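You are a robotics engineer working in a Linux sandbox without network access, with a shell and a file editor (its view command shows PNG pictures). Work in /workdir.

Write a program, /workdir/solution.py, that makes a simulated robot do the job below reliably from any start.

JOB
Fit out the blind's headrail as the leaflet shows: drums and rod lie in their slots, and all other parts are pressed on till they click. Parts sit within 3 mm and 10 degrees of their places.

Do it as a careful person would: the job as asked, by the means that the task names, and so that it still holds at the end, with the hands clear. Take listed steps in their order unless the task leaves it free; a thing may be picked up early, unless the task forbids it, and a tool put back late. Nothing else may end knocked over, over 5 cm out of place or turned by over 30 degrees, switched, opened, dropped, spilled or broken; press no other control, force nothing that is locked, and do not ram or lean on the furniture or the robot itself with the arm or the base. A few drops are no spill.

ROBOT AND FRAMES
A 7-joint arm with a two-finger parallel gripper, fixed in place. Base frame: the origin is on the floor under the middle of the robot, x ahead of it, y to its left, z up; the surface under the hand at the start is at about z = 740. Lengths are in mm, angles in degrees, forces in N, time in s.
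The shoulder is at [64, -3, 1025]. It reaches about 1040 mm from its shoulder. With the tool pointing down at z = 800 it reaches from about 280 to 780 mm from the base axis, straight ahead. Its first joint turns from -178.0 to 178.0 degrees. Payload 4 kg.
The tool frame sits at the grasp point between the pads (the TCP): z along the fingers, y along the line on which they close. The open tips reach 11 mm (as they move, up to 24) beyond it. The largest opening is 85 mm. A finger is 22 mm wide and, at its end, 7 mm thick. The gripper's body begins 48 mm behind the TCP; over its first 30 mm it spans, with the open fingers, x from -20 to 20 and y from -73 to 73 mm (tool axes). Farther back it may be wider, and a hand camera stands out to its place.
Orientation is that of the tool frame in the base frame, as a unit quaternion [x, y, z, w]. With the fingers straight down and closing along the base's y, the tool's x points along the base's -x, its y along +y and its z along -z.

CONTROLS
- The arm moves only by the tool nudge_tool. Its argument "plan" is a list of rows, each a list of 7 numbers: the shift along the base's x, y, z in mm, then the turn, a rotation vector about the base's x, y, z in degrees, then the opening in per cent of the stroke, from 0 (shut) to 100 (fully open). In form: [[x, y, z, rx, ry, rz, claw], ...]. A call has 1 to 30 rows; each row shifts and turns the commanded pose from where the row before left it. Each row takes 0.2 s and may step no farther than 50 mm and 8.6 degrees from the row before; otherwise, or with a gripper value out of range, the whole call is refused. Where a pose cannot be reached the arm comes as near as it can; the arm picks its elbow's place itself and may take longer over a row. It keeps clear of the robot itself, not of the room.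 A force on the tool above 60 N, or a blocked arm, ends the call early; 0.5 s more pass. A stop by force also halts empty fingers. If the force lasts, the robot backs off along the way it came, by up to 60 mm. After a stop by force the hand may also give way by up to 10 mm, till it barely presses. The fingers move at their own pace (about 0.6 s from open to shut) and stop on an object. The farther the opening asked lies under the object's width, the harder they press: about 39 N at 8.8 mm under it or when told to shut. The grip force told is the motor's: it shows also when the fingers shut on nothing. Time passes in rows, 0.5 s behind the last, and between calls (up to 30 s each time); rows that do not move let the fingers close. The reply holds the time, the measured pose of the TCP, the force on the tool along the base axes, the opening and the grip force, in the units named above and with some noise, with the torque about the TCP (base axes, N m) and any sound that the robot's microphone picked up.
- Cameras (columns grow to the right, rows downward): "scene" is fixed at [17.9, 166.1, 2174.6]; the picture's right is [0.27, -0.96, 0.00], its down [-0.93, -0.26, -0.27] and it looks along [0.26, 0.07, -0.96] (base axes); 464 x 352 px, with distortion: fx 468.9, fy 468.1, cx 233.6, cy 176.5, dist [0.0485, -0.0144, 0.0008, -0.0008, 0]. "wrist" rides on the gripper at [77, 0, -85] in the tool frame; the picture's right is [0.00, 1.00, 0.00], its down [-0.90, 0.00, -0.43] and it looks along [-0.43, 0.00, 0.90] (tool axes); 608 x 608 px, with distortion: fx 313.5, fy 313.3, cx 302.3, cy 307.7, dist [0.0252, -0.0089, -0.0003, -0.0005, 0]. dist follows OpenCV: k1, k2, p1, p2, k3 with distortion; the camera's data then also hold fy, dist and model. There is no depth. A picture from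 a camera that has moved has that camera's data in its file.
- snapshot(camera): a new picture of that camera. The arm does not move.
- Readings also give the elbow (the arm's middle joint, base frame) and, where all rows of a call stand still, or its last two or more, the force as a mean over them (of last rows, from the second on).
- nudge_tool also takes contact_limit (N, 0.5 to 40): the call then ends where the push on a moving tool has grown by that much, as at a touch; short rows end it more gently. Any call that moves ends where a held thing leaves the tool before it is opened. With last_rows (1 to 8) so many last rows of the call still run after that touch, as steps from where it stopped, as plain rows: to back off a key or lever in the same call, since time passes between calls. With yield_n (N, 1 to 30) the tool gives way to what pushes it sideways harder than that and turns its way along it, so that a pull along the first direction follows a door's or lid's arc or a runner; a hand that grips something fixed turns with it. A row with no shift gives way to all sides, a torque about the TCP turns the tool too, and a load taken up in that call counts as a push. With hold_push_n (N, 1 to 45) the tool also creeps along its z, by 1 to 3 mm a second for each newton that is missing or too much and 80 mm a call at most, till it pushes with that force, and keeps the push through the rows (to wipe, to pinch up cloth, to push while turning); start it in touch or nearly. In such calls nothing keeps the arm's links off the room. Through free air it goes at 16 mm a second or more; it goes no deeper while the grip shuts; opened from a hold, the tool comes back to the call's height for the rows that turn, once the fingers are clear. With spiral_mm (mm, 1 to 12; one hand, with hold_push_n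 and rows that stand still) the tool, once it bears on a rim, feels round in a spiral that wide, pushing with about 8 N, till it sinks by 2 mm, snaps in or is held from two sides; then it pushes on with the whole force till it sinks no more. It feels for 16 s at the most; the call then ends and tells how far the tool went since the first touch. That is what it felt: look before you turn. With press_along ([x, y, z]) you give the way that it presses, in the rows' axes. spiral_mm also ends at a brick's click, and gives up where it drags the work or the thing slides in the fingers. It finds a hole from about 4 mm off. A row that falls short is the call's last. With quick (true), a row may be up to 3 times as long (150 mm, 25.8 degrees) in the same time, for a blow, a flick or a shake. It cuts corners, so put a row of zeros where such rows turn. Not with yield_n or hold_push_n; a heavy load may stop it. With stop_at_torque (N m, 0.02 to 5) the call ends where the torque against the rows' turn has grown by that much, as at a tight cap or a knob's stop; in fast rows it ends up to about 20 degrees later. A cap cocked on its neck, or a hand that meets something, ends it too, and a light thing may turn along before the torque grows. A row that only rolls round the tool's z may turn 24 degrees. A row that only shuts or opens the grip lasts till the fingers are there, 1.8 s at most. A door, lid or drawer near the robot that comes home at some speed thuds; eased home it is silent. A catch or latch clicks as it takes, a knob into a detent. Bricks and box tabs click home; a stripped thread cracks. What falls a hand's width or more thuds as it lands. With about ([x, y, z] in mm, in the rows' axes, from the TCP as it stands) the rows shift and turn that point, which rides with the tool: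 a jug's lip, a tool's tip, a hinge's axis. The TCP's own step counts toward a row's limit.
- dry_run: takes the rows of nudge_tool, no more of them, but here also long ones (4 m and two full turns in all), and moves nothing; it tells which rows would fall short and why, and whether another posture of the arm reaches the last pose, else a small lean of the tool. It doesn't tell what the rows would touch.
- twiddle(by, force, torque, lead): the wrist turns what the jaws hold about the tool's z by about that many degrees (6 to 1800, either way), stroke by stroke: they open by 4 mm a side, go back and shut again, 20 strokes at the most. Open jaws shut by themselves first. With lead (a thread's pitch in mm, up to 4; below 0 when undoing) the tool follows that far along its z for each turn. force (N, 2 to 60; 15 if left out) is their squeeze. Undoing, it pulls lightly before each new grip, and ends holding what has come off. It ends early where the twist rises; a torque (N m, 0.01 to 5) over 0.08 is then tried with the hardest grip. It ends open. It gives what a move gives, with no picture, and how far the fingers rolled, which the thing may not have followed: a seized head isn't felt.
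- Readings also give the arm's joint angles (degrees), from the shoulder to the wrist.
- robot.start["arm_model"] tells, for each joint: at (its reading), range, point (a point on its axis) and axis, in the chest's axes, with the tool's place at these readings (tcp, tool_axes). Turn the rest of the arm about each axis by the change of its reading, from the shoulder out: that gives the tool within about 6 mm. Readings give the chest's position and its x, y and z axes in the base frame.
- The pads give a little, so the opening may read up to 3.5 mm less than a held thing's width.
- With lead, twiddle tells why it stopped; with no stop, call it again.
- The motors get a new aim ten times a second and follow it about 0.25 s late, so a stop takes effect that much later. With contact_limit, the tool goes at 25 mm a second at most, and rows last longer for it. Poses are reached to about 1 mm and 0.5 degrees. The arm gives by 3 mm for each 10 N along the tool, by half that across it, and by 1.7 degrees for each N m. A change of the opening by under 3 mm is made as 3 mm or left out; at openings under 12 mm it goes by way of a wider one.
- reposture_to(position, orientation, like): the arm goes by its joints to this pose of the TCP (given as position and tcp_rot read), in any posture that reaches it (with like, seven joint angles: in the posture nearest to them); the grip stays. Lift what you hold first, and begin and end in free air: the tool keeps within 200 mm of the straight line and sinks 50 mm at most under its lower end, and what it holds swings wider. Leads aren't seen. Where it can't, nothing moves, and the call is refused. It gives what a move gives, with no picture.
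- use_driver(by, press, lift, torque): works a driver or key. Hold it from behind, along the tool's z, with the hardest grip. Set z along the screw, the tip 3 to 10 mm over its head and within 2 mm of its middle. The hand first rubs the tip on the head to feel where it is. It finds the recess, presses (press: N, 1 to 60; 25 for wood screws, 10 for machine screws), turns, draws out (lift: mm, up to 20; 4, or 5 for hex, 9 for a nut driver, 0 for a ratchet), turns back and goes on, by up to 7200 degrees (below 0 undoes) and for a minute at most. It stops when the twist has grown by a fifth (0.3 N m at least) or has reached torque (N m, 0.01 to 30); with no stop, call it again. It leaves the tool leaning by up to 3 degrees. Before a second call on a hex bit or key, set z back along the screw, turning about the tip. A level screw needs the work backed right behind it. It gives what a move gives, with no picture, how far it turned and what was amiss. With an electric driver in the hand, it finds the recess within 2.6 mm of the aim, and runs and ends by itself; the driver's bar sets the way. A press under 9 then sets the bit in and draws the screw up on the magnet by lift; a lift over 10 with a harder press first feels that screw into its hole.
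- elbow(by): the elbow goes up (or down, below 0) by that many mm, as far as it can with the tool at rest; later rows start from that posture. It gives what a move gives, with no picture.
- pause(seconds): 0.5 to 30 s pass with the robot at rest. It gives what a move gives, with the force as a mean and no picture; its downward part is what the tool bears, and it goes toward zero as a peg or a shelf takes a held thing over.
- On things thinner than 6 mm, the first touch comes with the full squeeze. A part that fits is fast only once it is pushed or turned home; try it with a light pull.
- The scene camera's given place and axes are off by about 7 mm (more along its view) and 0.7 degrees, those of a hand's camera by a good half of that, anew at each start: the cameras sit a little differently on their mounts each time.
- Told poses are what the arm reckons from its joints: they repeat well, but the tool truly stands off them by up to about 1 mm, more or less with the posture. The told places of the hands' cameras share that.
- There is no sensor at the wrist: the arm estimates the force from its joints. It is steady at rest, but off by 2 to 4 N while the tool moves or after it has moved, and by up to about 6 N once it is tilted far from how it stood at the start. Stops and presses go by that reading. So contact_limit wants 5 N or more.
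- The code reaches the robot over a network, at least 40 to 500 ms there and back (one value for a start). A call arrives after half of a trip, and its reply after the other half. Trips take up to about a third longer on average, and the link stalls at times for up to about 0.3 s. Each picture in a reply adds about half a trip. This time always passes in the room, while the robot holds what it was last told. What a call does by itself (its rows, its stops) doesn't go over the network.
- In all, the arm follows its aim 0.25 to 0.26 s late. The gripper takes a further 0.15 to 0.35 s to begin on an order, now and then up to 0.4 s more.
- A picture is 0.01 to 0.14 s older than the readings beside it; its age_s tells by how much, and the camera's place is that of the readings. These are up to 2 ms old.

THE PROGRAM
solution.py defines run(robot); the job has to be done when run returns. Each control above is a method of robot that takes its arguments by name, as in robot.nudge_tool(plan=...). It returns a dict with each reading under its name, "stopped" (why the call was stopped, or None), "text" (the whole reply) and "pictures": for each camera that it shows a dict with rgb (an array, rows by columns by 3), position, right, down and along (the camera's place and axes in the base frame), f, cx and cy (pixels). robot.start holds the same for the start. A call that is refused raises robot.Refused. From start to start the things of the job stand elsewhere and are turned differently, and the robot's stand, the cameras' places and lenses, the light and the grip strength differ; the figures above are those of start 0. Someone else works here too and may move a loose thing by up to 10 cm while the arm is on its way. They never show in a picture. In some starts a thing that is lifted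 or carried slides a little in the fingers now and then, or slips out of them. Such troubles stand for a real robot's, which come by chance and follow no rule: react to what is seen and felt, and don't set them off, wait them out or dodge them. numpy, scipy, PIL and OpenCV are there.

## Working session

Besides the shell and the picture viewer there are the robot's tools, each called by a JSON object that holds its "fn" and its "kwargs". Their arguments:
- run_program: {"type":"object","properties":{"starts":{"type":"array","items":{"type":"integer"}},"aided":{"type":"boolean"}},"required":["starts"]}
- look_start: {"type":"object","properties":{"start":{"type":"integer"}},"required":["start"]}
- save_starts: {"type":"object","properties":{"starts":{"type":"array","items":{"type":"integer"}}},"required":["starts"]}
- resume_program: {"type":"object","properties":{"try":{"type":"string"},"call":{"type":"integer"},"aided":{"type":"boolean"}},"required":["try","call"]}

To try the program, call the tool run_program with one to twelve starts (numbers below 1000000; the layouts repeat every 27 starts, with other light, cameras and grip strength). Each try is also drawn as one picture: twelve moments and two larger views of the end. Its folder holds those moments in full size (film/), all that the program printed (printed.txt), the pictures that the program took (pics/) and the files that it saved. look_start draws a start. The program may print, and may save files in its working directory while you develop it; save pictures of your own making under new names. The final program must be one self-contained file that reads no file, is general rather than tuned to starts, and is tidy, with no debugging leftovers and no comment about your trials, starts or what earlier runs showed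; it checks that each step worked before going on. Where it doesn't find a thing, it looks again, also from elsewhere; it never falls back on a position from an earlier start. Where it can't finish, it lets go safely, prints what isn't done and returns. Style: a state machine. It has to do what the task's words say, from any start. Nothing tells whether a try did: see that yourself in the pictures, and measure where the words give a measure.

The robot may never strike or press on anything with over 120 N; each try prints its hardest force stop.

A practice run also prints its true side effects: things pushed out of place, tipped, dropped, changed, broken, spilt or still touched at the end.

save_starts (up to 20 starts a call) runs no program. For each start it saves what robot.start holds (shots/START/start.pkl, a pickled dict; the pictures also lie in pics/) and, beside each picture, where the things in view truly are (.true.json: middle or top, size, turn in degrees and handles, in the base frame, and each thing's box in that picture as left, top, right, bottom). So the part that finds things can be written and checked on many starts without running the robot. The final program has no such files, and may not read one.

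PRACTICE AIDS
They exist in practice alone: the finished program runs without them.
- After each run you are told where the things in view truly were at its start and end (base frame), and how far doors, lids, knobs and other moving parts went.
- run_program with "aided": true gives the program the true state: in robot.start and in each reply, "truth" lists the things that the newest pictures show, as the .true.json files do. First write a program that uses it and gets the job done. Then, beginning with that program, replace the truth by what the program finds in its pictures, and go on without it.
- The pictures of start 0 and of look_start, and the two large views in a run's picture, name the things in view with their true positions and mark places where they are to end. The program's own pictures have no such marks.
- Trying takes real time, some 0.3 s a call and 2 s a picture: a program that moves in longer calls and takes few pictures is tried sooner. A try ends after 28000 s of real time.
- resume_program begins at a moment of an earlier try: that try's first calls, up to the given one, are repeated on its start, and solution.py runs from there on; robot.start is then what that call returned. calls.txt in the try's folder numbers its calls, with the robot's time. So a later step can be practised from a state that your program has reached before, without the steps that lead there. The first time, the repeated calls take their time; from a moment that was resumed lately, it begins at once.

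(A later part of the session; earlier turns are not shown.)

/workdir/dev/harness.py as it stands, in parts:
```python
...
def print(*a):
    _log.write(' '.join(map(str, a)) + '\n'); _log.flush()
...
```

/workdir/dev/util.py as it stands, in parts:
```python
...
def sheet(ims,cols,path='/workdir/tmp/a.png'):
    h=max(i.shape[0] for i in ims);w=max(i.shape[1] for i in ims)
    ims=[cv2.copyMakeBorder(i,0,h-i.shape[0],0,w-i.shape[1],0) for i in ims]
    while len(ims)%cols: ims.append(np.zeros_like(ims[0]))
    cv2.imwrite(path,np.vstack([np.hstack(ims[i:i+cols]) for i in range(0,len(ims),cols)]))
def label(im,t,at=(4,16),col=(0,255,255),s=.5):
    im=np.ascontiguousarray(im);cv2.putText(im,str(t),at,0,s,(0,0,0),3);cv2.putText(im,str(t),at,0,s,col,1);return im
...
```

{"fn": "run_program", "kwargs": {"starts": [220,221,222,223,224,225,226]}}

```text
start 220: the program ran to its end; ended at 1371 s after 623 calls; force stops 0; side effects: none; picture: runs/035_start220/film.png
truly, at the start (base frame, mm): ladder drum middle [411.0, -26.0, 753.0], turned 39.0 degrees; ladder drum middle [293.0, -196.0, 753.0], turned -160.0 degrees; ladder drum middle [707.0, -421.0, 753.0], turned -168.0 degrees; tilt rod middle [602.0, -80.0, 759.0], turned -90.0 degrees; drum cradle middle [538.0, 251.0, 755.0], turned 10.0 degrees; drum cradle middle [340.0, 216.0, 755.0], turned -78.0 degrees; drum cradle middle [414.0, -136.0, 755.0], turned -154.0 degrees; tilt gear middle [416.0, 271.0, 755.0], turned 21.0 degrees; cord lock middle [602.0, -344.0, 756.0], turned -86.0 degrees; drum clip middle [729.0, 209.0, 752.0], turned 55.0 degrees; drum clip middle [639.0, 355.0, 752.0], turned -3.0 degrees; drum clip middle [306.0, 61.0, 752.0], turned 119.0 degrees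; end brace middle [417.0, 112.0, 747.0], turned -103.0 degrees; end brace middle [333.0, -92.0, 747.0], turned 8.0 degrees; valance hook middle [505.0, -448.0, 750.0], turned -134.0 degrees; valance hook middle [416.0, -453.0, 750.0], turned -14.0 degrees
truly, at the end (base frame, mm): ladder drum middle [495.0, 76.0, 780.0], turned 90.0 degrees; ladder drum middle [496.0, -80.0, 780.0], turned -90.0 degrees; ladder drum middle [495.0, -235.0, 780.0], turned 90.0 degrees; tilt rod middle [528.0, -71.0, 769.0], turned -90.0 degrees; drum cradle middle [495.0, 75.0, 773.0], turned 90.0 degrees; drum cradle middle [495.0, -235.0, 773.0], turned -90.0 degrees; drum cradle middle [495.0, -80.0, 773.0], turned -90.0 degrees; tilt gear middle [495.0, 142.0, 781.0], turned -90.0 degrees; cord lock middle [495.0, -304.0, 781.0], turned -90.0 degrees; drum clip middle [729.0, 209.0, 752.0], turned 55.0 degrees; drum clip middle [639.0, 355.0, 752.0], turned -3.0 degrees; drum clip middle [306.0, 61.0, 752.0], turned 119.0 degrees; end brace middle [417.0, 112.0, 747.0], turned -103.0 degrees; end brace middle [333.0, -92.0, 747.0], turned 8.0 degrees; valance hook middle [505.0, -448.0, 750.0], turned -134.0 degrees; valance hook middle [416.0, -453.0, 750.0], turned -14.0 degrees
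tilt rod: it slipped out of the fingers
tilt rod: one is not to be seen
tilt rod: one is not to be seen
tilt rod: one is not to be seen
tilt rod: one is not to be seen
tilt rod: one is not to be seen
tilt rod: one is not to be seen
tilt rod: one is not to be seen
tilt rod: one is not to be seen
tilt rod: one is not to be seen
tilt rod: one is not to be seen
tilt rod: one is not to be seen
tilt rod: one is not to be seen
tilt rod: one is not to be seen
Not done: tilt rod, drum clip, drum clip, drum clip, end brace, end brace, valance hook, valance hook, valance hook

start 221: the program ran to its end; ended at 2340 s after 990 calls; force stops 0; side effects: none; picture: runs/035_start221/film.png
truly, at the start (base frame, mm): ladder drum middle [369.0, 25.0, 753.0], turned 87.0 degrees; ladder drum middle [333.0, -128.0, 753.0], turned 153.0 degrees; ladder drum middle [442.0, 42.0, 753.0], turned 169.0 degrees; tilt rod middle [602.0, 220.0, 759.0], turned -90.0 degrees; drum cradle middle [375.0, 432.0, 755.0], turned 166.0 degrees; drum cradle middle [423.0, 252.0, 755.0], turned 5.0 degrees; drum cradle middle [518.0, 642.0, 755.0], turned 80.0 degrees; tilt gear middle [542.0, 518.0, 755.0], turned -159.0 degrees; cord lock middle [572.0, -130.0, 756.0], turned -147.0 degrees; drum clip middle [298.0, 388.0, 752.0], turned -142.0 degrees; drum clip middle [759.0, 527.0, 752.0], turned -62.0 degrees; drum clip middle [420.0, 526.0, 752.0], turned -49.0 degrees; end brace middle [346.0, 148.0, 747.0], turned -44.0 degrees; end brace middle [404.0, -71.0, 747.0], turned -76.0 degrees; valance hook middle [528.0, -225.0, 750.0], turned 40.0 degrees; valance hook middle [777.0, -140.0, 750.0], turned 149.0 degrees
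truly, at the end (base frame, mm): ladder drum middle [495.0, 376.0, 780.0], turned 90.0 degrees; ladder drum middle [495.0, 66.0, 780.0], turned 90.0 degrees; ladder drum middle [495.0, 221.0, 780.0], turned 90.0 degrees; tilt rod middle [495.0, 234.0, 779.0], turned -90.0 degrees; drum cradle middle [495.0, 375.0, 773.0], turned 90.0 degrees; drum cradle middle [495.0, 220.0, 773.0], turned 90.0 degrees; drum cradle middle [495.0, 65.0, 773.0], turned 90.0 degrees; tilt gear middle [495.0, 442.0, 781.0], turned -90.0 degrees; cord lock middle [495.0, -4.0, 781.0], turned 90.0 degrees; drum clip middle [495.0, 221.0, 792.0], turned -90.0 degrees; drum clip middle [495.0, 66.0, 792.0], turned 90.0 degrees; drum clip middle [495.0, 376.0, 792.0], turned 90.0 degrees; end brace middle [495.0, 489.0, 782.0], turned 90.0 degrees; end brace middle [495.0, -49.0, 782.0], turned -90.0 degrees; valance hook middle [461.0, 270.0, 793.0], turned -90.0 degrees; valance hook middle [461.0, 25.0, 793.0], turned -90.0 degrees
cord lock: the fingers did not shut on it as planned

start 222: the program ran to its end; ended at 2502 s after 1112 calls; force stops 0; side effects: none; picture: runs/035_start222/film.png
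truly, at the start (base frame, mm): ladder drum middle [331.0, 224.0, 753.0], turned 156.0 degrees; ladder drum middle [349.0, 298.0, 753.0], turned 51.0 degrees; ladder drum middle [555.0, 6.0, 753.0], turned -134.0 degrees; tilt rod middle [482.0, 440.0, 759.0], turned -45.0 degrees; drum cradle middle [170.0, 601.0, 755.0], turned 138.0 degrees; drum cradle middle [269.0, 690.0, 755.0], turned -45.0 degrees; drum cradle middle [159.0, 378.0, 755.0], turned -154.0 degrees; tilt gear middle [-13.0, 539.0, 755.0], turned 79.0 degrees; cord lock middle [455.0, 87.0, 756.0], turned -145.0 degrees; drum clip middle [241.0, 388.0, 752.0], turned -113.0 degrees; drum clip middle [141.0, 739.0, 752.0], turned 34.0 degrees; drum clip middle [312.0, 534.0, 752.0], turned -3.0 degrees; end brace middle [439.0, 417.0, 747.0], turned 63.0 degrees; end brace middle [390.0, 164.0, 747.0], turned -43.0 degrees; valance hook middle [584.0, -40.0, 750.0], turned -174.0 degrees; valance hook middle [748.0, 274.0, 750.0], turned 5.0 degrees
truly, at the end (base frame, mm): ladder drum middle [406.0, 364.0, 780.0], turned 135.0 degrees; ladder drum middle [297.0, 475.0, 780.0], turned 135.0 degrees; ladder drum middle [516.0, 254.0, 780.0], turned 135.0 degrees; tilt rod middle [398.0, 374.0, 779.0], turned -45.0 degrees; drum cradle middle [407.0, 364.0, 773.0], turned 135.0 degrees; drum cradle middle [516.0, 255.0, 773.0], turned -45.0 degrees; drum cradle middle [297.0, 474.0, 773.0], turned 135.0 degrees; tilt gear middle [250.0, 521.0, 781.0], turned -45.0 degrees; cord lock middle [565.0, 206.0, 781.0], turned -45.0 degrees; drum clip middle [516.0, 254.0, 792.0], turned -45.0 degrees; drum clip middle [406.0, 364.0, 792.0], turned -45.0 degrees; drum clip middle [297.0, 475.0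, 792.0], turned 135.0 degrees; end brace middle [216.0, 554.0, 782.0], turned -45.0 degrees; end brace middle [597.0, 174.0, 782.0], turned -45.0 degrees; valance hook middle [348.0, 376.0, 793.0], turned -45.0 degrees; valance hook middle [245.0, 478.0, 793.0], turned -45.0 degrees
drum cradle: it slipped out of the fingers
cord lock: it slipped out of the fingers
ladder drum: it has moved
drum clip: it slipped out of the fingers
drum clip: it slipped out of the fingers
drum clip: it slipped out of the fingers
drum clip: it slipped out of the fingers
valance hook: the fingers met something on their way down
valance hook: it slipped out of the fingers
valance hook: the fingers met something on their way down

start 223: the program ran to its end; ended at 2165 s after 1060 calls; force stops 0; side effects: none; picture: runs/035_start223/film.png
truly, at the start (base frame, mm): ladder drum middle [433.0, -199.0, 753.0], turned 155.0 degrees; ladder drum middle [449.0, -289.0, 753.0], turned -48.0 degrees; ladder drum middle [580.0, -418.0, 753.0], turned 56.0 degrees; tilt rod middle [752.0, -80.0, 759.0], turned -90.0 degrees; drum cradle middle [539.0, 65.0, 755.0], turned 16.0 degrees; drum cradle middle [597.0, 252.0, 755.0], turned -153.0 degrees; drum cradle middle [499.0, -174.0, 755.0], turned 27.0 degrees; tilt gear middle [848.0, 122.0, 755.0], turned 129.0 degrees; cord lock middle [582.0, -140.0, 756.0], turned 137.0 degrees; drum clip middle [576.0, 371.0, 752.0], turned 85.0 degrees; drum clip middle [700.0, 272.0, 752.0], turned 51.0 degrees; drum clip middle [484.0, 190.0, 752.0], turned 139.0 degrees; end brace middle [585.0, -31.0, 747.0], turned -5.0 degrees; end brace middle [486.0, -69.0, 747.0], turned 145.0 degrees; valance hook middle [713.0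, -341.0, 750.0], turned -147.0 degrees; valance hook middle [729.0, -413.0, 750.0], turned -98.0 degrees
truly, at the end (base frame, mm): ladder drum middle [645.0, 76.0, 780.0], turned 90.0 degrees; ladder drum middle [645.0, -80.0, 780.0], turned -90.0 degrees; ladder drum middle [646.0, -235.0, 780.0], turned 90.0 degrees; tilt rod middle [646.0, -67.0, 779.0], turned -90.0 degrees; drum cradle middle [645.0, 75.0, 773.0], turned 90.0 degrees; drum cradle middle [645.0, -235.0, 773.0], turned -90.0 degrees; drum cradle middle [645.0, -80.0, 773.0], turned 90.0 degrees; tilt gear middle [645.0, 142.0, 781.0], turned -90.0 degrees; cord lock middle [645.0, -304.0, 781.0], turned 90.0 degrees; drum clip middle [646.0, -235.0, 792.0], turned -90.0 degrees; drum clip middle [645.0, -80.0, 792.0], turned -90.0 degrees; drum clip middle [645.0, 76.0, 792.0], turned -90.0 degrees; end brace middle [645.0, 189.0, 782.0], turned 90.0 degrees; end brace middle [645.0, -349.0, 782.0], turned -90.0 degrees; valance hook middle [611.0, 115.0, 793.0], turned -90.0 degrees; valance hook middle [612.0, -30.0, 793.0], turned -90.0 degrees
valance hook: it has moved in the fingers
valance hook: it has moved in the fingers

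start 224: the program ran to its end; ended at 1744 s after 865 calls; force stops 0; side effects: none; picture: runs/035_start224/film.png
truly, at the start (base frame, mm): ladder drum middle [603.0, 37.0, 753.0], turned -26.0 degrees; ladder drum middle [544.0, -22.0, 753.0], turned -62.0 degrees; ladder drum middle [663.0, 201.0, 753.0], turned -51.0 degrees; tilt rod middle [553.0, 369.0, 759.0], turned -45.0 degrees; drum cradle middle [478.0, 209.0, 755.0], turned 135.0 degrees; drum cradle middle [406.0, 589.0, 755.0], turned 151.0 degrees; drum cradle middle [454.0, 123.0, 755.0], turned 169.0 degrees; tilt gear middle [176.0, 636.0, 755.0], turned -10.0 degrees; cord lock middle [826.0, 271.0, 756.0], turned 69.0 degrees; drum clip middle [25.0, 484.0, 752.0], turned -111.0 degrees; drum clip middle [145.0, 362.0, 752.0], turned -37.0 degrees; drum clip middle [108.0, 496.0, 752.0], turned -21.0 degrees; end brace middle [275.0, 400.0, 747.0], turned -11.0 degrees; end brace middle [225.0, 233.0, 747.0], turned -42.0 degrees; valance hook middle [722.0, 34.0, 750.0], turned 122.0 degrees; valance hook middle [839.0, 35.0, 750.0], turned -174.0 degrees
truly, at the end (base frame, mm): ladder drum middle [477.0, 293.0, 780.0], turned -45.0 degrees; ladder drum middle [587.0, 183.0, 780.0], turned -45.0 degrees; ladder drum middle [368.0, 403.0, 780.0], turned -45.0 degrees; tilt rod middle [468.0, 303.0, 779.0], turned -45.0 degrees; drum cradle middle [477.0, 293.0, 773.0], turned 135.0 degrees; drum cradle middle [368.0, 403.0, 773.0], turned 135.0 degrees; drum cradle middle [587.0, 184.0, 773.0], turned 135.0 degrees; tilt gear middle [320.0, 450.0, 781.0], turned -45.0 degrees; cord lock middle [636.0, 135.0, 781.0], turned 135.0 degrees; drum clip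 middle [587.0, 183.0, 792.0], turned 135.0 degrees; drum clip middle [368.0, 403.0, 792.0], turned 135.0 degrees; drum clip middle [477.0, 293.0, 792.0], turned 135.0 degrees; end brace middle [287.0, 484.0, 782.0], turned -45.0 degrees; end brace middle [668.0, 103.0, 782.0], turned -45.0 degrees; valance hook middle [418.0, 305.0, 793.0], turned -45.0 degrees; valance hook middle [592.0, 132.0, 793.0], turned -45.0 degrees
drum cradle: it has moved

start 225: the program ran to its end; ended at 2398 s after 1139 calls; force stops 0; side effects: none; picture: runs/035_start225/film.png
truly, at the start (base frame, mm): ladder drum middle [518.0, 122.0, 753.0], turned -125.0 degrees; ladder drum middle [391.0, 142.0, 753.0], turned 168.0 degrees; ladder drum middle [468.0, 199.0, 753.0], turned -165.0 degrees; tilt rod middle [553.0, 369.0, 759.0], turned -45.0 degrees; drum cradle middle [288.0, 257.0, 755.0], turned 141.0 degrees; drum cradle middle [162.0, 339.0, 755.0], turned 123.0 degrees; drum cradle middle [202.0, 479.0, 755.0], turned -91.0 degrees; tilt gear middle [340.0, 536.0, 755.0], turned 112.0 degrees; cord lock middle [450.0, 54.0, 756.0], turned 147.0 degrees; drum clip middle [207.0, 649.0, 752.0], turned -61.0 degrees; drum clip middle [349.0, 237.0, 752.0], turned -168.0 degrees; drum clip middle [521.0, 663.0, 752.0], turned 101.0 degrees; end brace middle [113.0, 449.0, 747.0], turned 55.0 degrees; end brace middle [234.0, 316.0, 747.0], turned -148.0 degrees; valance hook middle [410.0, 259.0, 750.0], turned -86.0 degrees; valance hook middle [890.0, 90.0, 750.0], turned -48.0 degrees
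truly, at the end (base frame, mm): ladder drum middle [477.0, 294.0, 780.0], turned -45.0 degrees; ladder drum middle [367.0, 404.0, 780.0], turned 135.0 degrees; ladder drum middle [587.0, 184.0, 780.0], turned -45.0 degrees; tilt rod middle [468.0, 303.0, 779.0], turned -45.0 degrees; drum cradle middle [368.0, 403.0, 773.0], turned 135.0 degrees; drum cradle middle [477.0, 293.0, 773.0], turned 135.0 degrees; drum cradle middle [587.0, 184.0, 773.0], turned -45.0 degrees; tilt gear middle [320.0, 450.0, 781.0], turned -45.0 degrees; cord lock middle [636.0, 135.0, 781.0], turned -45.0 degrees; drum clip middle [587.0, 184.0, 792.0], turned 135.0 degrees; drum clip middle [367.0, 404.0, 792.0], turned -45.0 degrees; drum clip middle [477.0, 294.0, 792.0], turned 135.0 degrees; end brace middle [668.0, 103.0, 782.0], turned -45.0 degrees; end brace middle [287.0, 484.0, 782.0], turned 135.0 degrees; valance hook middle [316.0, 408.0, 793.0], turned -45.0 degrees; valance hook middle [591.0, 132.0, 793.0], turned -45.0 degrees
drum cradle: it slipped out of the fingers
cord lock: it slipped out of the fingers
ladder drum: it slipped out of the fingers
drum clip: it slipped out of the fingers
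end brace: it slipped out of the fingers

start 226: the program ran to its end; ended at 1791 s after 921 calls; force stops 0; side effects: none; picture: runs/035_start226/film.png
truly, at the start (base frame, mm): ladder drum middle [648.0, 343.0, 753.0], turned 114.0 degrees; ladder drum middle [440.0, 199.0, 753.0], turned 141.0 degrees; ladder drum middle [408.0, 267.0, 753.0], turned 76.0 degrees; tilt rod middle [553.0, 369.0, 759.0], turned -45.0 degrees; drum cradle middle [360.0, 491.0, 755.0], turned 54.0 degrees; drum cradle middle [122.0, 473.0, 755.0], turned 30.0 degrees; drum cradle middle [325.0, 622.0, 755.0], turned -128.0 degrees; tilt gear middle [414.0, 625.0, 755.0], turned 26.0 degrees; cord lock middle [650.0, 15.0, 756.0], turned -58.0 degrees; drum clip middle [298.0, 544.0, 752.0], turned 57.0 degrees; drum clip middle [220.0, 276.0, 752.0], turned 92.0 degrees; drum clip middle [195.0, 445.0, 752.0], turned -48.0 degrees; end brace middle [288.0, 392.0, 747.0], turned 174.0 degrees; end brace middle [486.0, 94.0, 747.0], turned 155.0 degrees; valance hook middle [765.0, -61.0, 750.0], turned 107.0 degrees; valance hook middle [667.0, 184.0, 750.0], turned -1.0 degrees
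truly, at the end (base frame, mm): ladder drum middle [587.0, 184.0, 780.0], turned 135.0 degrees; ladder drum middle [478.0, 293.0, 780.0], turned 135.0 degrees; ladder drum middle [368.0, 404.0, 780.0], turned 135.0 degrees; tilt rod middle [468.0, 303.0, 779.0], turned -45.0 degrees; drum cradle middle [368.0, 403.0, 773.0], turned 135.0 degrees; drum cradle middle [587.0, 184.0, 773.0], turned -45.0 degrees; drum cradle middle [477.0, 293.0, 773.0], turned -45.0 degrees; tilt gear middle [320.0, 450.0, 781.0], turned -45.0 degrees; cord lock middle [636.0, 135.0, 781.0], turned -45.0 degrees; drum clip middle [368.0, 404.0, 792.0], turned -45.0 degrees; drum clip middle [478.0, 293.0, 792.0], turned -45.0 degrees; drum clip middle [587.0, 184.0, 792.0], turned 135.0 degrees; end brace middle [287.0, 484.0, 782.0], turned -45.0 degrees; end brace middle [668.0, 103.0, 782.0], turned -45.0 degrees; valance hook middle [418.0, 305.0, 793.0], turned -45.0 degrees; valance hook middle [316.0, 408.0, 793.0], turned -45.0 degrees
drum cradle: it has moved
valance hook: it slipped out of the fingers
```

```bash
cd /workdir && cat src/47_world.py; ls runs/035_start220/pics | grep wrist.png | sort -n | sed -n 80,130p | tr '\n' ' '
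```

```text
class World:
    """What is known of the things on the table."""

    def __init__(self):
        self.rail = self.leaflet = self.wood = None
        self.parts = []             # without the one in the hand
        self.footings = []          # places where parts were seen to lie on the table

    def bodies(self, without=None):
        return [(RAIL, self.rail), (RESTS, self.rail), (LEAFLET, self.leaflet)] + [
            part.body for part in self.parts if part is not without]

    def near(self, point, without=None):
        """The bodies that could hide something at a point."""
        return [(shape, pose) for shape, pose in self.bodies(without)
                if norm(apply(pose, shape.centre) - point) < shape.radius + 90]

    def heights(self, centre, size, cell, without=None, floor=TABLE):
        """Until the leaflet is found, it could stand anywhere."""
        if self.leaflet is None:
            return Heights([], centre, size, cell, TABLE + LEAFLET.corners[:, 2].max())
        return Heights(self.bodies(without) + [(LEAFLET_SPACE, self.leaflet)], centre, size, cell, floor)

    def loose(self, kind):
        return [part for part in self.parts if part.kind is kind and part.seat is None]

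    def open_seats(self, kinds=ORDER):
        filled = {(part.kind, part.seat) for part in self.parts}
        return [(kind, seat) for kind in kinds for seat in kind.seats if (kind, seat) not in filled]

    @property
    def clicks_due(self):
        return sum(part.kind.pressed for part in self.parts if part.seat)

    def topmost(self):
        """The fitted parts, but for the rod, that no other part sits on."""
        return list({part.seat[:2]: part for kind in SMALL for part in self.parts
                     if part.kind is kind and part.seat}.values())

    def missing(self, kind):
        return len(self.loose(kind)) < len(self.open_seats([kind]))

    def on_rail(self, point):
        return (abs(apply(inv(self.rail), point)[:2]) < (RAIL_END + 10, 42)).all()

    def ground(self):
        """Places that are surely on the table, as they lie well between things that stood on it."""
        holders = apply(self.rail, grid((-RAIL_END, RAIL_END), (-65, 130), [0]))
        foot = apply(self.leaflet, LEAFLET.pieces[0][:, 0])
        sides = ConvexHull(np.vstack([holders, foot, *self.footings])[:, :2]).equations
        spots = apply(self.rail, grid(span(-500, 500, 15), span(-300, 300, 15), [0]))
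        return spots[(spots[:, :2] @ sides[:, :2].T + sides[:, 2]).max(1) < -20]

    def learn_wood(self, views):
        spots = apply(self.rail, grid(span(-400, 400, 20), span(-160, 140, 20), [0]))
        self.wood = np.median(np.vstack([
            read(view.logarithm, view.project(spots)[None])[0][view.shows(spots, self.bodies() + view.hand)]
            for view in views]), axis=0)

    def evidence(self, view, held=()):
        return Evidence(view, self.wood, view.cover([*view.hand, *held], 3),
                        view.cover(self.bodies()[:2], 2))

    def explained(self, view, colour):
        """The pixels in which known things account for a colour. A part may have fallen on fitted ones."""
        parts = [part for part in self.parts if not (part.seat and part.kind.plain) or part.kind.colour is colour]
        return view.cover([(LEAFLET, self.leaflet)] + [part.body for part in parts], 3)

    def observe(self, view, held=()):
        """Bring the loose parts up to date with a view. Held is a list with the body in the hand."""
        evidence = self.evidence(view, held)
        wanted = [kind for kind in SMALL
                  if len(self.open_seats([kind])) > sum(shape is kind.shape for shape, _ in held)]
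        self.parts = [part for part in self.parts if part.seat or part.kind in (*wanted, ROD)]
        for part in [part for kind in wanted for part in self.loose(kind)]:
            self.review(evidence, part)
        explained = view.cover(self.bodies()[2:], 3)
        for colour in COLOURS:
            kinds, tried = [kind for kind in wanted if kind.colour is colour], []
            while kinds and (pixels := [pixel for pixel in evidence.blobs(colour, explained)
                                        if self.within_range(view, pixel)
                                        and all(norm(pixel - other) > 6 for other in tried)]):
                tried.append(pixels[0])
                spot = view.at_height(pixels[0], TABLE + 15)
                part = evidence.identify(kinds, pixels[0], self.near(spot), explained)[0]
                part.clarity = evidence.clarity(part)
                if self.is_new(part) and self.credible(part) and evidence.stands_out(part, explained):
                    self.parts.append(part)
                    self.footings += [part.middle] * bool(part.match.edges > 0.6)
                    explained |= view.cover([part.body], 3)

    def study(self, part, views):
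        """Find a part anew, by comparing the likeliest ways for it to lie in all of some close
        views. Returns it, or None if it is not there."""
        self.parts.remove(part)
        colour, others = part.kind.colour, self.near(part.middle)
        kinds = [kind for kind in SMALL if kind.colour is colour and self.open_seats([kind])]
        sights, rivals = [], [part] * (not part.rough)
        for view in views:
            evidence, explained = self.evidence(view), self.explained(view, colour)
            sights.append((evidence, evidence.odds_left(colour, explained)))
            rivals += evidence.identify(kinds, view.project(part.middle), others, explained)[:4]

        def verdict(rival, spread):
            seen = [evidence.refine(rival, others, spread, odds=odds) for evidence, odds in sights]
            best = max(seen, key=lambda one: one.match.merit)
            best.match = Match(*np.mean([astuple(one.match) for one in seen], axis=0))
            best.clarity, best.examined, best.rough = 0.9, True, spread is AS_SEEN
            return best

        found = [verdict(rival, ON_TABLE) for rival in distinct(rivals) if self.clash(rival) < 0.03]
        if len(views) > 1 and not any(one.match.edges > 0.6 and one.match.good for one in found):
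            for rival in tumbled(part.kind, sights, part.middle, self.rail):
                rival.pose, _ = fit(views, *rival.body, ANYHOW, None, others, (6, 4, 3, 2, 1.5))
                found += [verdict(rival, AS_SEEN)] if self.clash(rival) < 0.1 else []
        found = [one for one in found
                 if one.match.good and one.match.edges > 0.55 * one.rough and self.is_new(one)]
        if not found:
            return None
        best = max(found, key=lambda one: one.match.merit * (one.match.edges - 0.1 * one.rough))
        if best.rough and (rest := best.kind.settled(best.pose)) is not None:
            best.pose, best.rough = fit(views, best.kind.shape, rest, ON_TABLE, None, others)[0], False
        self.parts.append(best)
        return best

    def orient_brace(self, brace, views):
        """A brace is nearly square. Its underside is the one between the two chamfers."""
        others = self.near(brace.middle, brace)
        cuts = sum(chamfers(view, brace, others) for view in views)
        quarters = np.argmax(cuts + np.roll(cuts, -1) + [0.3, 0, 0, 0])
        if quarters:
            pose = turned(brace.pose, brace.pose[:3, 0] * 90 * quarters, brace.middle)
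            brace.pose = (fit(views, BRACE.shape, pose, AS_SEEN, None, others) if brace.rough else
                          fit(views, BRACE.shape, BRACE.grounded(pose), ON_TABLE, None, others))[0]

    def suspect(self, view, kind, point, empty_spots):
        """Take the largest patch of a kind's colour on the rail near a point for such a part."""
        for pixel in self.evidence(view).blobs(kind.colour, self.explained(view, kind.colour)):
            spot = view.at_height(pixel, TABLE + 45)
            if (self.on_rail(spot) and norm((spot - point)[:2]) < 120
                    and sum(norm((spot - empty)[:2]) < 20 for empty in empty_spots) < 2):
                self.parts.append(Part(kind, shift(spot - kind.shape.centre), Match(0, 0, 0), rough=True))
                return

    def within_range(self, view, pixel):
        """Whether a pixel shows the table, and from near enough."""
        spot = view.at_height(pixel, TABLE + 15)
        x, y, _ = apply(inv(self.rail), spot)
        return abs(x) < 660 and y > -245 and norm(spot - view.eye) < 520 and view.frames(spot, 20)

    def clash(self, part):
        """The share of a part's surface that would lie within the fixtures."""
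        points = apply(inv(self.rail) @ part.pose, part.kind.shape.surface[0][::10])
        return (RAIL.contains(points) | RESTS.contains(points)).mean()

    def is_new(self, part):
        return all(norm(other.middle - part.middle) > 9 for other in self.parts if other.kind is part.kind)

    def credible(self, part):
        """Whether a part is there. Over the fixtures, whose shadows are grey, more proof is needed."""
        if self.clash(part) > 0.03 and (part.kind.colour is GREY or part.match.colour < 0.5):
            return False
        return part.clarity > 0.15 and (part.match.good or part.match.edges > 0.3 and part.match.colour > 0.15)

    def review(self, evidence, part):
        """Keep a part where a view bears it out, else forget it so that it is found anew."""
        clarity = evidence.clarity(part)
        if clarity > max(0.35, 0.5 * part.clarity):
            seen = evidence.refine(part, self.near(part.middle, part), AS_SEEN if part.rough else ON_TABLE)
            if seen.match.good:
                if clarity > 0.8 * part.clarity or norm(seen.middle - part.middle) > 4:
                    part.pose, part.match, part.clarity = seen.pose, seen.match, clarity
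            elif clarity > 0.9 * part.clarity or seen.match.colour < 0:
                self.parts.remove(part)

    def steel(self, view):
        """About 1 on steel, however it shines, and 0 on wood and on the things that are known."""
        blue = ((view.logarithm - self.wood) @ [-1, 0, 1] / 0.35).astype(np.float32)
        return np.clip(blue, -0.3, 1.2) * ~view.cover([(RAIL, self.rail), *self.bodies()[2:], *view.hand], 3)

    def locate_rod(self, views):
        """Find the rod anew by its top face. The first view has to show it. Its height is that at
        which the other views show it, and at which each of its halves rests on something."""
        self.parts = [part for part in self.parts if part.kind is not ROD]
        images = [(view, self.steel(view)) for view in views]
        score, bar = search_bar(images[:1], apply(self.rail, [0, 60, 22]), 2, 434, (0,), 5)
        if score < 0.3:
            return None
        things = self.heights(bar[:3, 3], 800, 2)

        def steel(poses, line):
            points = np.array([apply(pose, line) for pose in poses])
            return sum(read(image, view.project(points)).mean(1) for view, image in images)

        def gaps(pose):
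            halves = (apply(pose, grid(side * span(0, 217, 4), [0], [-6])) for side in (-1, 1))
            return np.array([things.gap(half, 4) for half in halves])

        ends = views[0].project(apply(bar, [-217 * X, 217 * X]))
        left, right = ([views[0].at_height(end, TABLE + h) for h in span(6, 66, 2)] for end in ends)
        poses = [frame((a + b) / 2, np.cross(b - a, bar[:3, 1]), b - a) for a in left for b in right]
        inner, outer = (grid(span(-200, 200, 10), across, [0]) for across in ((-2, 0, 2), (-6, -5, 5, 6)))
        afloat = np.array([norm(gaps(pose), 1) for pose in poses])
        bar = poses[np.argmax(steel(poses, inner) - steel(poses, outer) - 0.03 * afloat)]
        poses, tips = [bar @ shift(x, 0, 0) for x in span(-60, 60, 0.5)], grid([-1, 1], [0], [0])
        inner, outer = (np.vstack([tips * (217 + side * x) for x in span(1, 15, 1)]) for side in (-1, 1))
        bar = poses[np.argmax(steel(poses, inner) - steel(poses, outer))]
        for _ in range(4 if abs(gaps(bar)).max() < 7 else 0):
            left, right = gaps(bar)
            bar = raised(bar, -(left + right) / 2) @ turn(Y * np.degrees((right - left) / 350))
        bar = bar @ shift(0, 0, -6)
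        pose, support = fit(views, ROD.shape, bar, (2, 3, 0.02, 0.01, 0.01, 1), bar, self.bodies(), NEAR)
        self.parts.append(Part(ROD, pose, Match(0, support.mean(), score)))
        return self.parts[-1]

    def locate_rod_in_rail(self, views, aside=(), least_edges=0):
        """The rod hardly shows in the rail, so the ways in which it could rest there are compared:
        in its seat, shifted onto the tilt gear or the cord lock, and with its ends so far aside."""
        self.parts = [part for part in self.parts if part.kind is not ROD]
        seat, things = self.rail @ shift(ROD.seats[0]), self.heights(self.rail[:3, 3], 640, 0.5)
        poses = [seat] + [things.settle(seat @ shift(x, 0, 0), 217, 2) for x in (5, 10, -8)]
        poses += [things.settle(seat @ shift(0, (a + b) / 2, 0) @ turn(Z * np.degrees((b - a) / 434)), 217, 2)
                  for a, b in itertools.product(aside, aside)]
        spread = (2, 1, 1, 0.01, 0.2, 0.1)
        supports = [np.hstack([fit([view], ROD.shape, pose, spread, seat, self.bodies(), NEAR)[1]
                               for view in views]).mean() for pose in poses]
        best = np.argmax(supports + 0.08 * (np.arange(len(poses)) == 0))
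        if supports[best] >= least_edges:
            self.parts.append(Part(ROD, poses[best], Match(0, supports[best], 0), examined=True, rough=True)
                              if best else Part(ROD, seat, seat=ROD.seats[0]))
403_wrist.png 405_wrist.png 408_wrist.png 412_wrist.png 416_wrist.png 418_wrist.png 421_wrist.png 423_wrist.png 425_wrist.png 427_wrist.png 430_wrist.png 434_wrist.png 438_wrist.png 440_wrist.png 443_wrist.png 445_wrist.png 447_wrist.png 449_wrist.png 452_wrist.png 456_wrist.png 460_wrist.png 462_wrist.png 464_wrist.png 467_wrist.png 469_wrist.png 471_wrist.png 474_wrist.png 478_wrist.png 482_wrist.png 484_wrist.png 486_wrist.png 488_wrist.png 491_wrist.png 493_wrist.png 496_wrist.png 500_wrist.png 504_wrist.png 506_wrist.png 508_wrist.png 510_wrist.png 512_wrist.png 514_wrist.png 518_wrist.png 522_wrist.png 526_wrist.png 528_wrist.png 530_wrist.png 532_wrist.png 534_wrist.png 536_wrist.png 539_wrist.png 
```

```bash
cd /workdir && cat src/30_scene.py; sed -n 1,100p src/40_parts.py
```

```text
# ------------------------------------------------------------------- finding the fixed things

def paleness(view):
    """The picture's blue, in which white stands out from wood; NaN on the gripper."""
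    return np.where(view.cover(view.hand), np.nan, view.logarithm[..., 2]).astype(np.float32)


def search_bar(images, centre, cell, length, core, flank):
    """The likeliest level bar round a centre, and its score. The images are pairs of a view and
    values that are greater by 1 on the bar than beside it. Core and flank count cells across it."""
    half = 280
    axis = np.arange(-half, half) * cell
    points = (grid(axis, axis, [0]) + centre).reshape(2 * half, 2 * half, 3)
    maps = [np.where(view.frames(points), read(image, view.project(points)), np.nan).astype(np.float32)
            for view, image in images]
    best = 0, None
    for angle in np.arange(0, 180, 0.4 * cell):
        warp = cv2.getRotationMatrix2D((half, half), angle, 1)
        contrast = np.zeros(points.shape[:2], np.float32)
        for image in maps:
            image = cv2.warpAffine(image, warp, image.shape, borderValue=np.nan)
            inside, outside = (sum(np.roll(image, k, 0) for k in rows) / len(rows) for rows in (core, (-1, 1)))
            ridge = inside - np.maximum(np.roll(outside, flank, 0), np.roll(outside, -flank, 0))
            contrast = np.fmax(contrast, np.minimum(ridge, 1))
        cells = length // cell
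        score = 1.6 * cv2.blur(contrast, (cells, 1)) - 0.6 * cv2.blur(contrast, (cells + 40, 1))
        row, column = np.unravel_index(score.argmax(), score.shape)
        if score[row, column] > best[0]:
            back = cv2.invertAffineTransform(warp)
            y, x = (back @ [column, row, 1] - half) * cell
            best = score[row, column], frame(centre + [x, y, 0], Z, np.array([back[1, 0], back[0, 0], 0]))
    return best


def search_rail(views):
    """The likeliest pose of the rail, with its front to the robot, or None."""
    score, bar = search_bar([(view, paleness(view) / 0.6) for view in views], Z * (TABLE + 35),
                            4, 2 * RAIL_END, (-4, -2, 0, 2, 4), 14)
    if score < 0.5:
        return None
    return raised(bar, -35) @ turn(Z * 180 * (bar[:3, 3] @ bar[:3, 1] < 0))


def search_leaflet(views, guess, across, along, angle, step):
    """The likeliest pose of the leaflet's pale board within these bounds of a guess."""
    foot, top = LEAFLET.pieces[0][1, :2]
    up, width = unit(top - foot), foot[0]
    rim = [(X * x, -up) for x in span(15 - width, width - 15, 25)]
    rim += [(X * x + top - foot, up) for x in span(15 - width, width - 15, 50)]
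    rim += [(X * side * width + up * h, X * side) for side in (-1, 1) for h in span(15, 285, 25)]
    points, outward = map(np.array, zip(*rim))
    images = [paleness(view) for view in views]
    places = grid(span(-across, across, step), span(-along, along, step), [0]) @ guess[:3, :3].T
    poses, scores = [guess @ turn(Z * yaw) for yaw in span(-angle, angle, 0.3 * step)], []
    for pose in poses:
        contrast = np.zeros((len(places), len(points)), np.float32)
        inner, outer = (apply(pose, points + side * outward) + places[:, None] for side in (-step, step))
        for view, image in zip(views, images):
            rise = read(image, view.project(inner)) - read(image, view.project(outer))
            rise = np.where(view.frames(inner) & view.frames(outer), np.nan_to_num(rise), 0)
            contrast += np.clip(rise / 0.5, -0.5, 1)
        scores.append(np.minimum(contrast, 1.5).mean(1))
    yaw, place = np.unravel_index(np.argmax(scores), np.shape(scores))
    return shift(places[place]) @ poses[yaw]


def pad_edges(view):
    return Edges(view, Shape(pad_pieces(view.opening)), view.tool, behind_hand=False)


def locate_pads(views):
    """Shift the hand camera to where the pads appear as they do in these views."""
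    shifts = grid(*[span(-18, 18, 1.4)] * 3)
    score = sum(pad_edges(view).sharpness(view.tool, -shifts @ view.tool[:3, :3].T) for view in views)
    views[0].mount.pose = shift(shifts[score.argmax()]) @ views[0].mount.pose


def calibrate(views, rail, others=(), reaches=FAR + (1.5,)):
    """Fit the hand camera's mount and the rail to the rail's and the pads' edges in some views,
    each of which may be a little off by itself. Returns the rail's pose and its edges' support."""
    mount, count = views[0].mount, len(views)
    spread = np.r_[[10] * 3, [0.7] * 3, 50, 50, 0.5, 0.05, 0.05, 10, [0.3] * 3 * count]
    strayed = np.zeros(len(spread))
    for reach in reaches:
        strayed[:6] = difference(np.eye(4), inv(mount.told) @ mount.pose)
        strayed[8] = rail[2, 3] - TABLE
        strayed[9:11] = np.degrees([rail[2, 1], -rail[2, 0]])
        blocks = []
        for number, view in enumerate(views):
            for edges, pose in ((Edges(view, RAIL, rail, others), rail), (pad_edges(view), view.tool)):
                if len(edges):
                    world, slope, offsets, weights = edges.equations(pose, reach)
                    rows = np.zeros((len(world), len(spread)))
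                    rows[:, :6] = -jacobian(world, slope, view.pose)
                    if pose is rail:
                        rows[:, 6:12] = jacobian(world, slope, rail)
                        rows[:, 12 + 3 * number:15 + 3 * number] = slope
                    blocks.append((rows, offsets, weights * (0.3 if pose is rail else 1 / count)))
        step = robust_step(*map(np.concatenate, zip(*blocks)), reach, strayed, spread)
        mount.pose = mount.pose @ twist(step[:6])
        rail = rail @ twist(step[6:12])
    return rail, np.concatenate([Edges(view, RAIL, rail, others).support(rail) for view in views])


# --------------------------------------------------------------------------- finding the parts

@dataclass(eq=False)
class Kind:
    """A kind of part."""
    name: str
    shape: Shape
    colour: tuple               # some tints, see likeness()
    seats: list                 # where its origin belongs, in the rail's frame
    reversible: bool = True     # it may be turned by half a turn about its z
    pressed: bool = True        # it clicks home
    plain: bool = True          # it has one colour all over
    leeway: float = 96          # a greater turn in the fingers could not be told by sight

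    @property
    def symmetries(self):
        return [np.eye(4), turn(Z * 180)][:1 + self.reversible]

    def weight_centre(self):
        volumes = [ConvexHull(piece.reshape(-1, 3)).volume for piece in self.shape.pieces]
        return np.average([piece.mean((0, 1)) for piece in self.shape.pieces], 0, volumes)

    def ups(self):
        """Its own axes that point up when it rests on a level top."""
        hull, ups = ConvexHull(self.shape.corners), []
        for plane in hull.equations:
            if all(angle_between(-plane[:3], up) > 2 for up in ups):
                foot = hull.points[hull.points @ plane[:3] + plane[3] > -0.01]
                flat = self.resting(-plane[:3])
                outline = cv2.convexHull(apply(flat, foot)[:, :2].astype(np.float32))
                if cv2.pointPolygonTest(outline, apply(flat, self.weight_centre)[:2], True) > 1.2:
                    ups.append(-plane[:3])
        return np.array(ups)

    def distinct_ups(self):
        return [up for k, up in enumerate(self.ups) if not self.reversible
                or all(angle_between(up * [-1, -1, 1], other) > 2 for other in self.ups[:k])]

    def turn_counts(self):
        """For each way to rest: by how many turns about its own axes it can be stood upright."""
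        ups = self.ups
        neighbours = (ups @ ups.T > -0.1) & ((abs(ups) + abs(ups[:, None])).min(2) < 0.05)
        counts = np.where(ups[:, 2] > 0.99, 0, 9)
        for _ in range(3):
            counts = np.minimum(counts, np.where(neighbours, counts + 1, 9).min(1))
        return counts

    def turns_left(self, up):
        return self.turn_counts[np.argmax(self.ups @ up)]

    def grounded(self, pose):
        """A pose shifted up or down until the part touches the table."""
        return raised(pose, TABLE - apply(pose, self.shape.corners)[:, 2].min())

    def settled(self, pose):
        """The pose at rest on the table if another is nearly that, else None."""
        up = pose[:3, :3] @ self.ups[np.argmax(self.ups @ pose[2, :3])]
        rest = self.grounded(turned(pose, np.degrees(np.cross(up, Z)), apply(pose, self.shape.centre)))
        return rest if angle_between(up, Z) < 4 and abs(rest[2, 3] - pose[2, 3]) < 5 else None

    def resting(self, up):
        """Its pose at the table's height with this axis up and its middle over the origin."""
        return self.grounded(inv(frame(self.shape.centre, up, X if abs(up[0]) < 0.9 else Z)))


GREY = ((-.33, -.25, .28, .34, -.023, .045, .033, -.038, .029),
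        (-.55, -.23, .26, .34, -.038, .046, .043, -.036, .030))
RED = ((-.30, .60, .10, .34, -.090, .111, .103, .038, .080),)
YELLOW = ((.07, -.12, -.11, .35, -.030, .029, .058, -.026, .048),)
BLUE = ((-.46, -.52, .67, .46, -.026, .109, -.009, -.065, .046),)
GREEN = ((-.10, -.63, -.10, .35, .015, .080, .080, .034, .040),)
ORANGE = ((-.32, .21, -.68, .47, -.094, .037, .228, -.102, .153),)
WOOD = ((-.47, .00, .01, .31, -.026, .034, .064, -.042, .040),
        (-.02, -.02, .04, .16, -.031, .032, .042, -.039, .033))
FIXTURES = ((.28, -.21, .20, .27, -.018, .033, .040, -.031, .032),
            (.00, -.05, -.06, .34, -.035, .035, .042, -.046, .052))
COLOURS = [RED, BLUE, GREEN, ORANGE, YELLOW, GREY]

CRADLE = Kind('drum cradle', cradle_shape(), GREY, [(x, 0, RAIL_FLOOR) for x in DRUM_SEATS])
GEAR = Kind('tilt gear', gear_shape(), GREY, [(GEAR_SEAT, 0, RAIL_FLOOR)], reversible=False, plain=False)
LOCK = Kind('cord lock', lock_shape(), RED, [(LOCK_SEAT, 0, RAIL_FLOOR)], plain=False)
DRUM = Kind('ladder drum', drum_shape(), YELLOW, [(x, 0, RAIL_FLOOR + 8.2) for x in DRUM_SEATS],
            pressed=False, leeway=20)
ROD = Kind('tilt rod', Shape([box(-217, 217, -2.95, 2.95, 0, 5.9)], 3), GREY, [(-12.5, 0, RAIL_FLOOR + 18.5)],
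           pressed=False, leeway=0)
CLIP = Kind('drum clip', clip_shape(), BLUE, [(x, 0, RAIL_FLOOR + 17.3) for x in DRUM_SEATS])
BRACE = Kind('end brace', brace_shape(), GREEN, [(x, 0, RAIL_FLOOR) for x in BRACE_SEATS])
HOOK = Kind('valance hook', hook_shape(), ORANGE, [(x, -26.8, RAIL_TOP - 18) for x in HOOK_SEATS],
            reversible=False)
ORDER = [CRADLE, GEAR, LOCK, DRUM, ROD, CLIP, BRACE, HOOK]
SMALL = [kind for kind in ORDER if kind is not ROD]

ON_TABLE = (5, 5, 0.05, 0.01, 0.01, 15)     # how freely a part may be shifted and turned in a fit
AS_SEEN = (1, 1, 1, 1, 1, 1)
ANYHOW = (5, 5, 5, 10, 10, 10)
```

```bash
cd /workdir/dev && export OMP_NUM_THREADS=1 && cat > t79.py <<'E'
from util import *
d='035_start220'
fs=[f for f in sorted(glob.glob(f'/workdir/runs/{d}/pics/*_wrist.png'),key=lambda f:int(os.path.basename(f).split('_')[0])) if 345<=int(os.path.basename(f).split('_')[0])<=425]
sheet([label(cv2.resize(cv2.imread(f)[:500],(304,250),interpolation=cv2.INTER_AREA),os.path.basename(f)[:3]) for f in fs[:30]],5)
E
python3 t79.py
```

```text
(no output)
```

View /workdir/tmp/a.png

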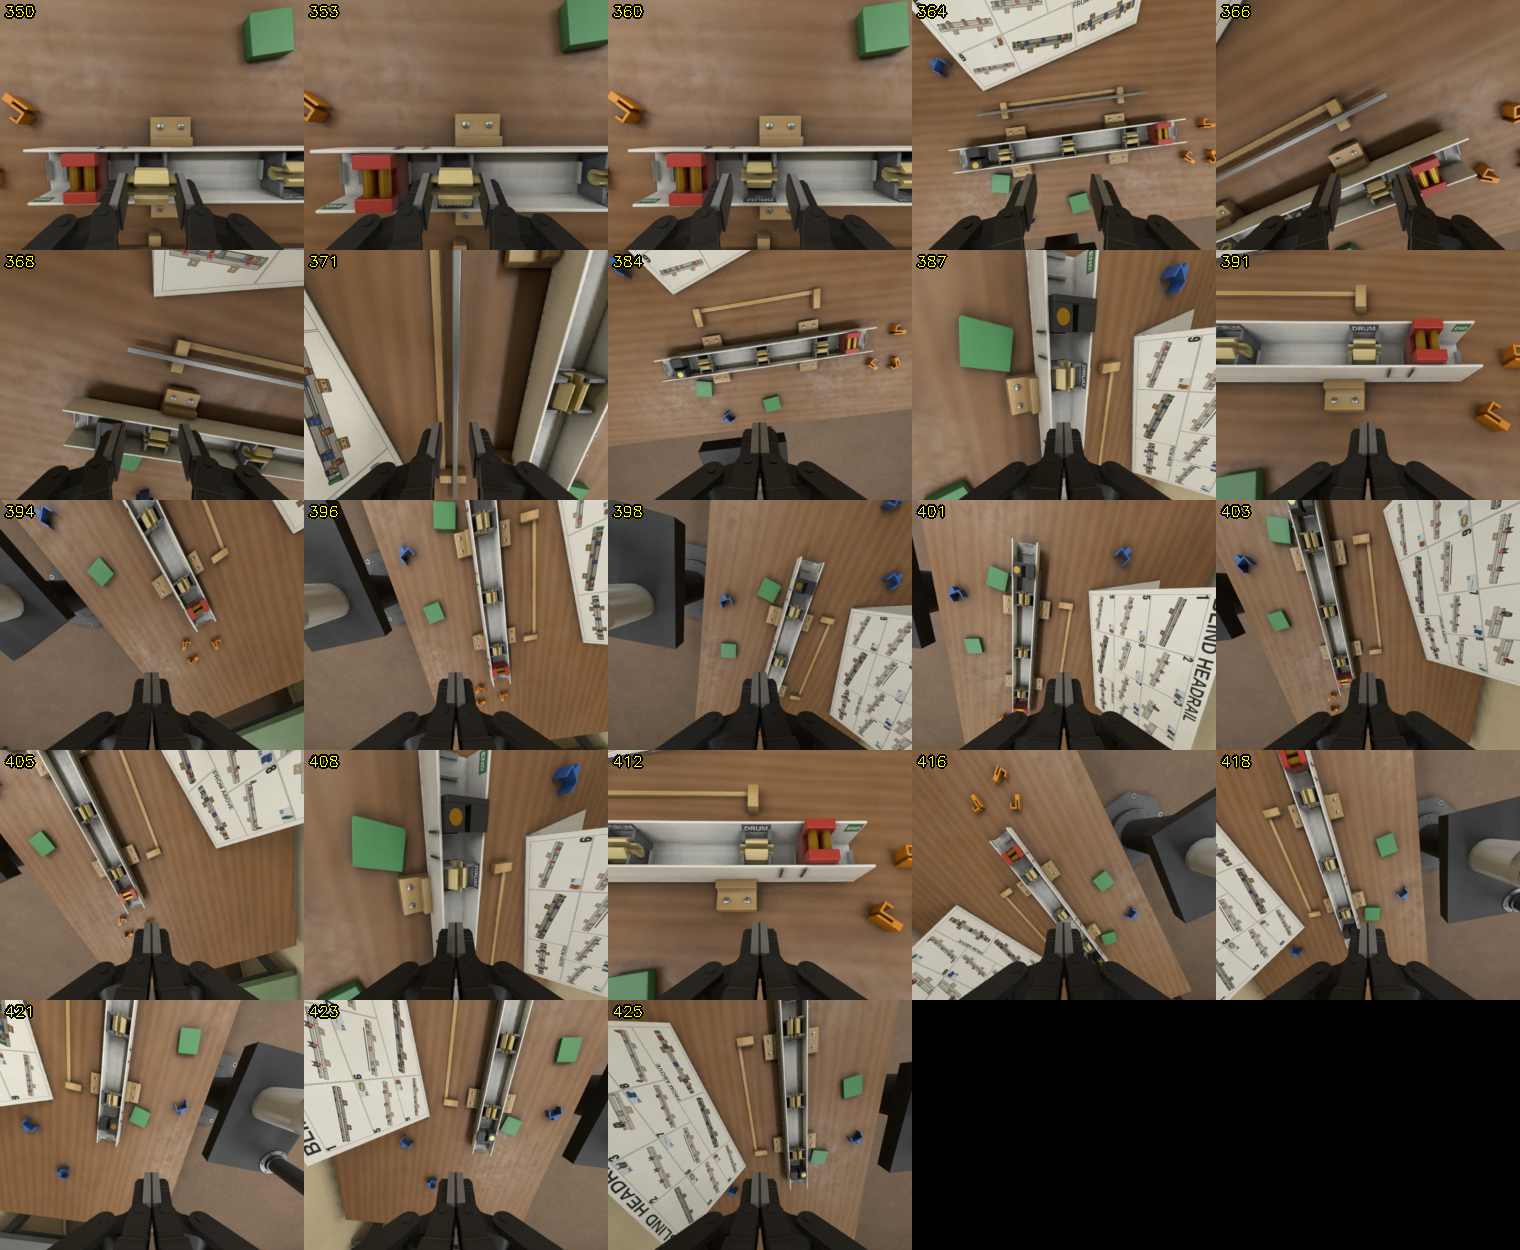

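```bash
cd /workdir/dev && export OMP_NUM_THREADS=1 && cat > t80.py <<'E'
from util import *
d='/workdir/runs/035_start220'
ims=[]
for n,u in ((403,(240,160)),(423,(370,160)),(425,(370,220)),(421,(230,150))):
    im=cv2.imread(f'{d}/pics/{n}_wrist.png'); ims.append(label(cv2.resize(cv2.getRectSubPix(im,(130,330),u),None,fx=3,fy=3,interpolation=cv2.INTER_CUBIC),n))
sheet(ims,4)
print(os.listdir(d+'/film'))
E
python3 t80.py; sed -n 368,386p ../runs/035_start220/calls.txt
```

```text
['03_171s.png', '09_1027s.png', '02_118s.png', '11_1371s.png', '10_1202s.png', '00_0s.png', '04_245s.png', '05_343s.png', '01_52s.png', '07_599s.png', '08_828s.png', '06_428s.png']
368 820.0 s reposture_to
369 820.1 s snapshot
370 823.7 s nudge_tool
371 823.9 s snapshot
372 827.6 s nudge_tool
373 827.7 s snapshot
374 831.7 s nudge_tool
375 831.9 s snapshot
376 835.5 s nudge_tool
377 835.6 s snapshot
378 839.2 s nudge_tool
379 839.3 s snapshot
380 845.2 s reposture_to
381 847.5 s reposture_to
382 847.6 s snapshot
383 850.9 s reposture_to
384 852.4 s reposture_to
385 853.6 s reposture_to
386 853.8 s snapshot
```

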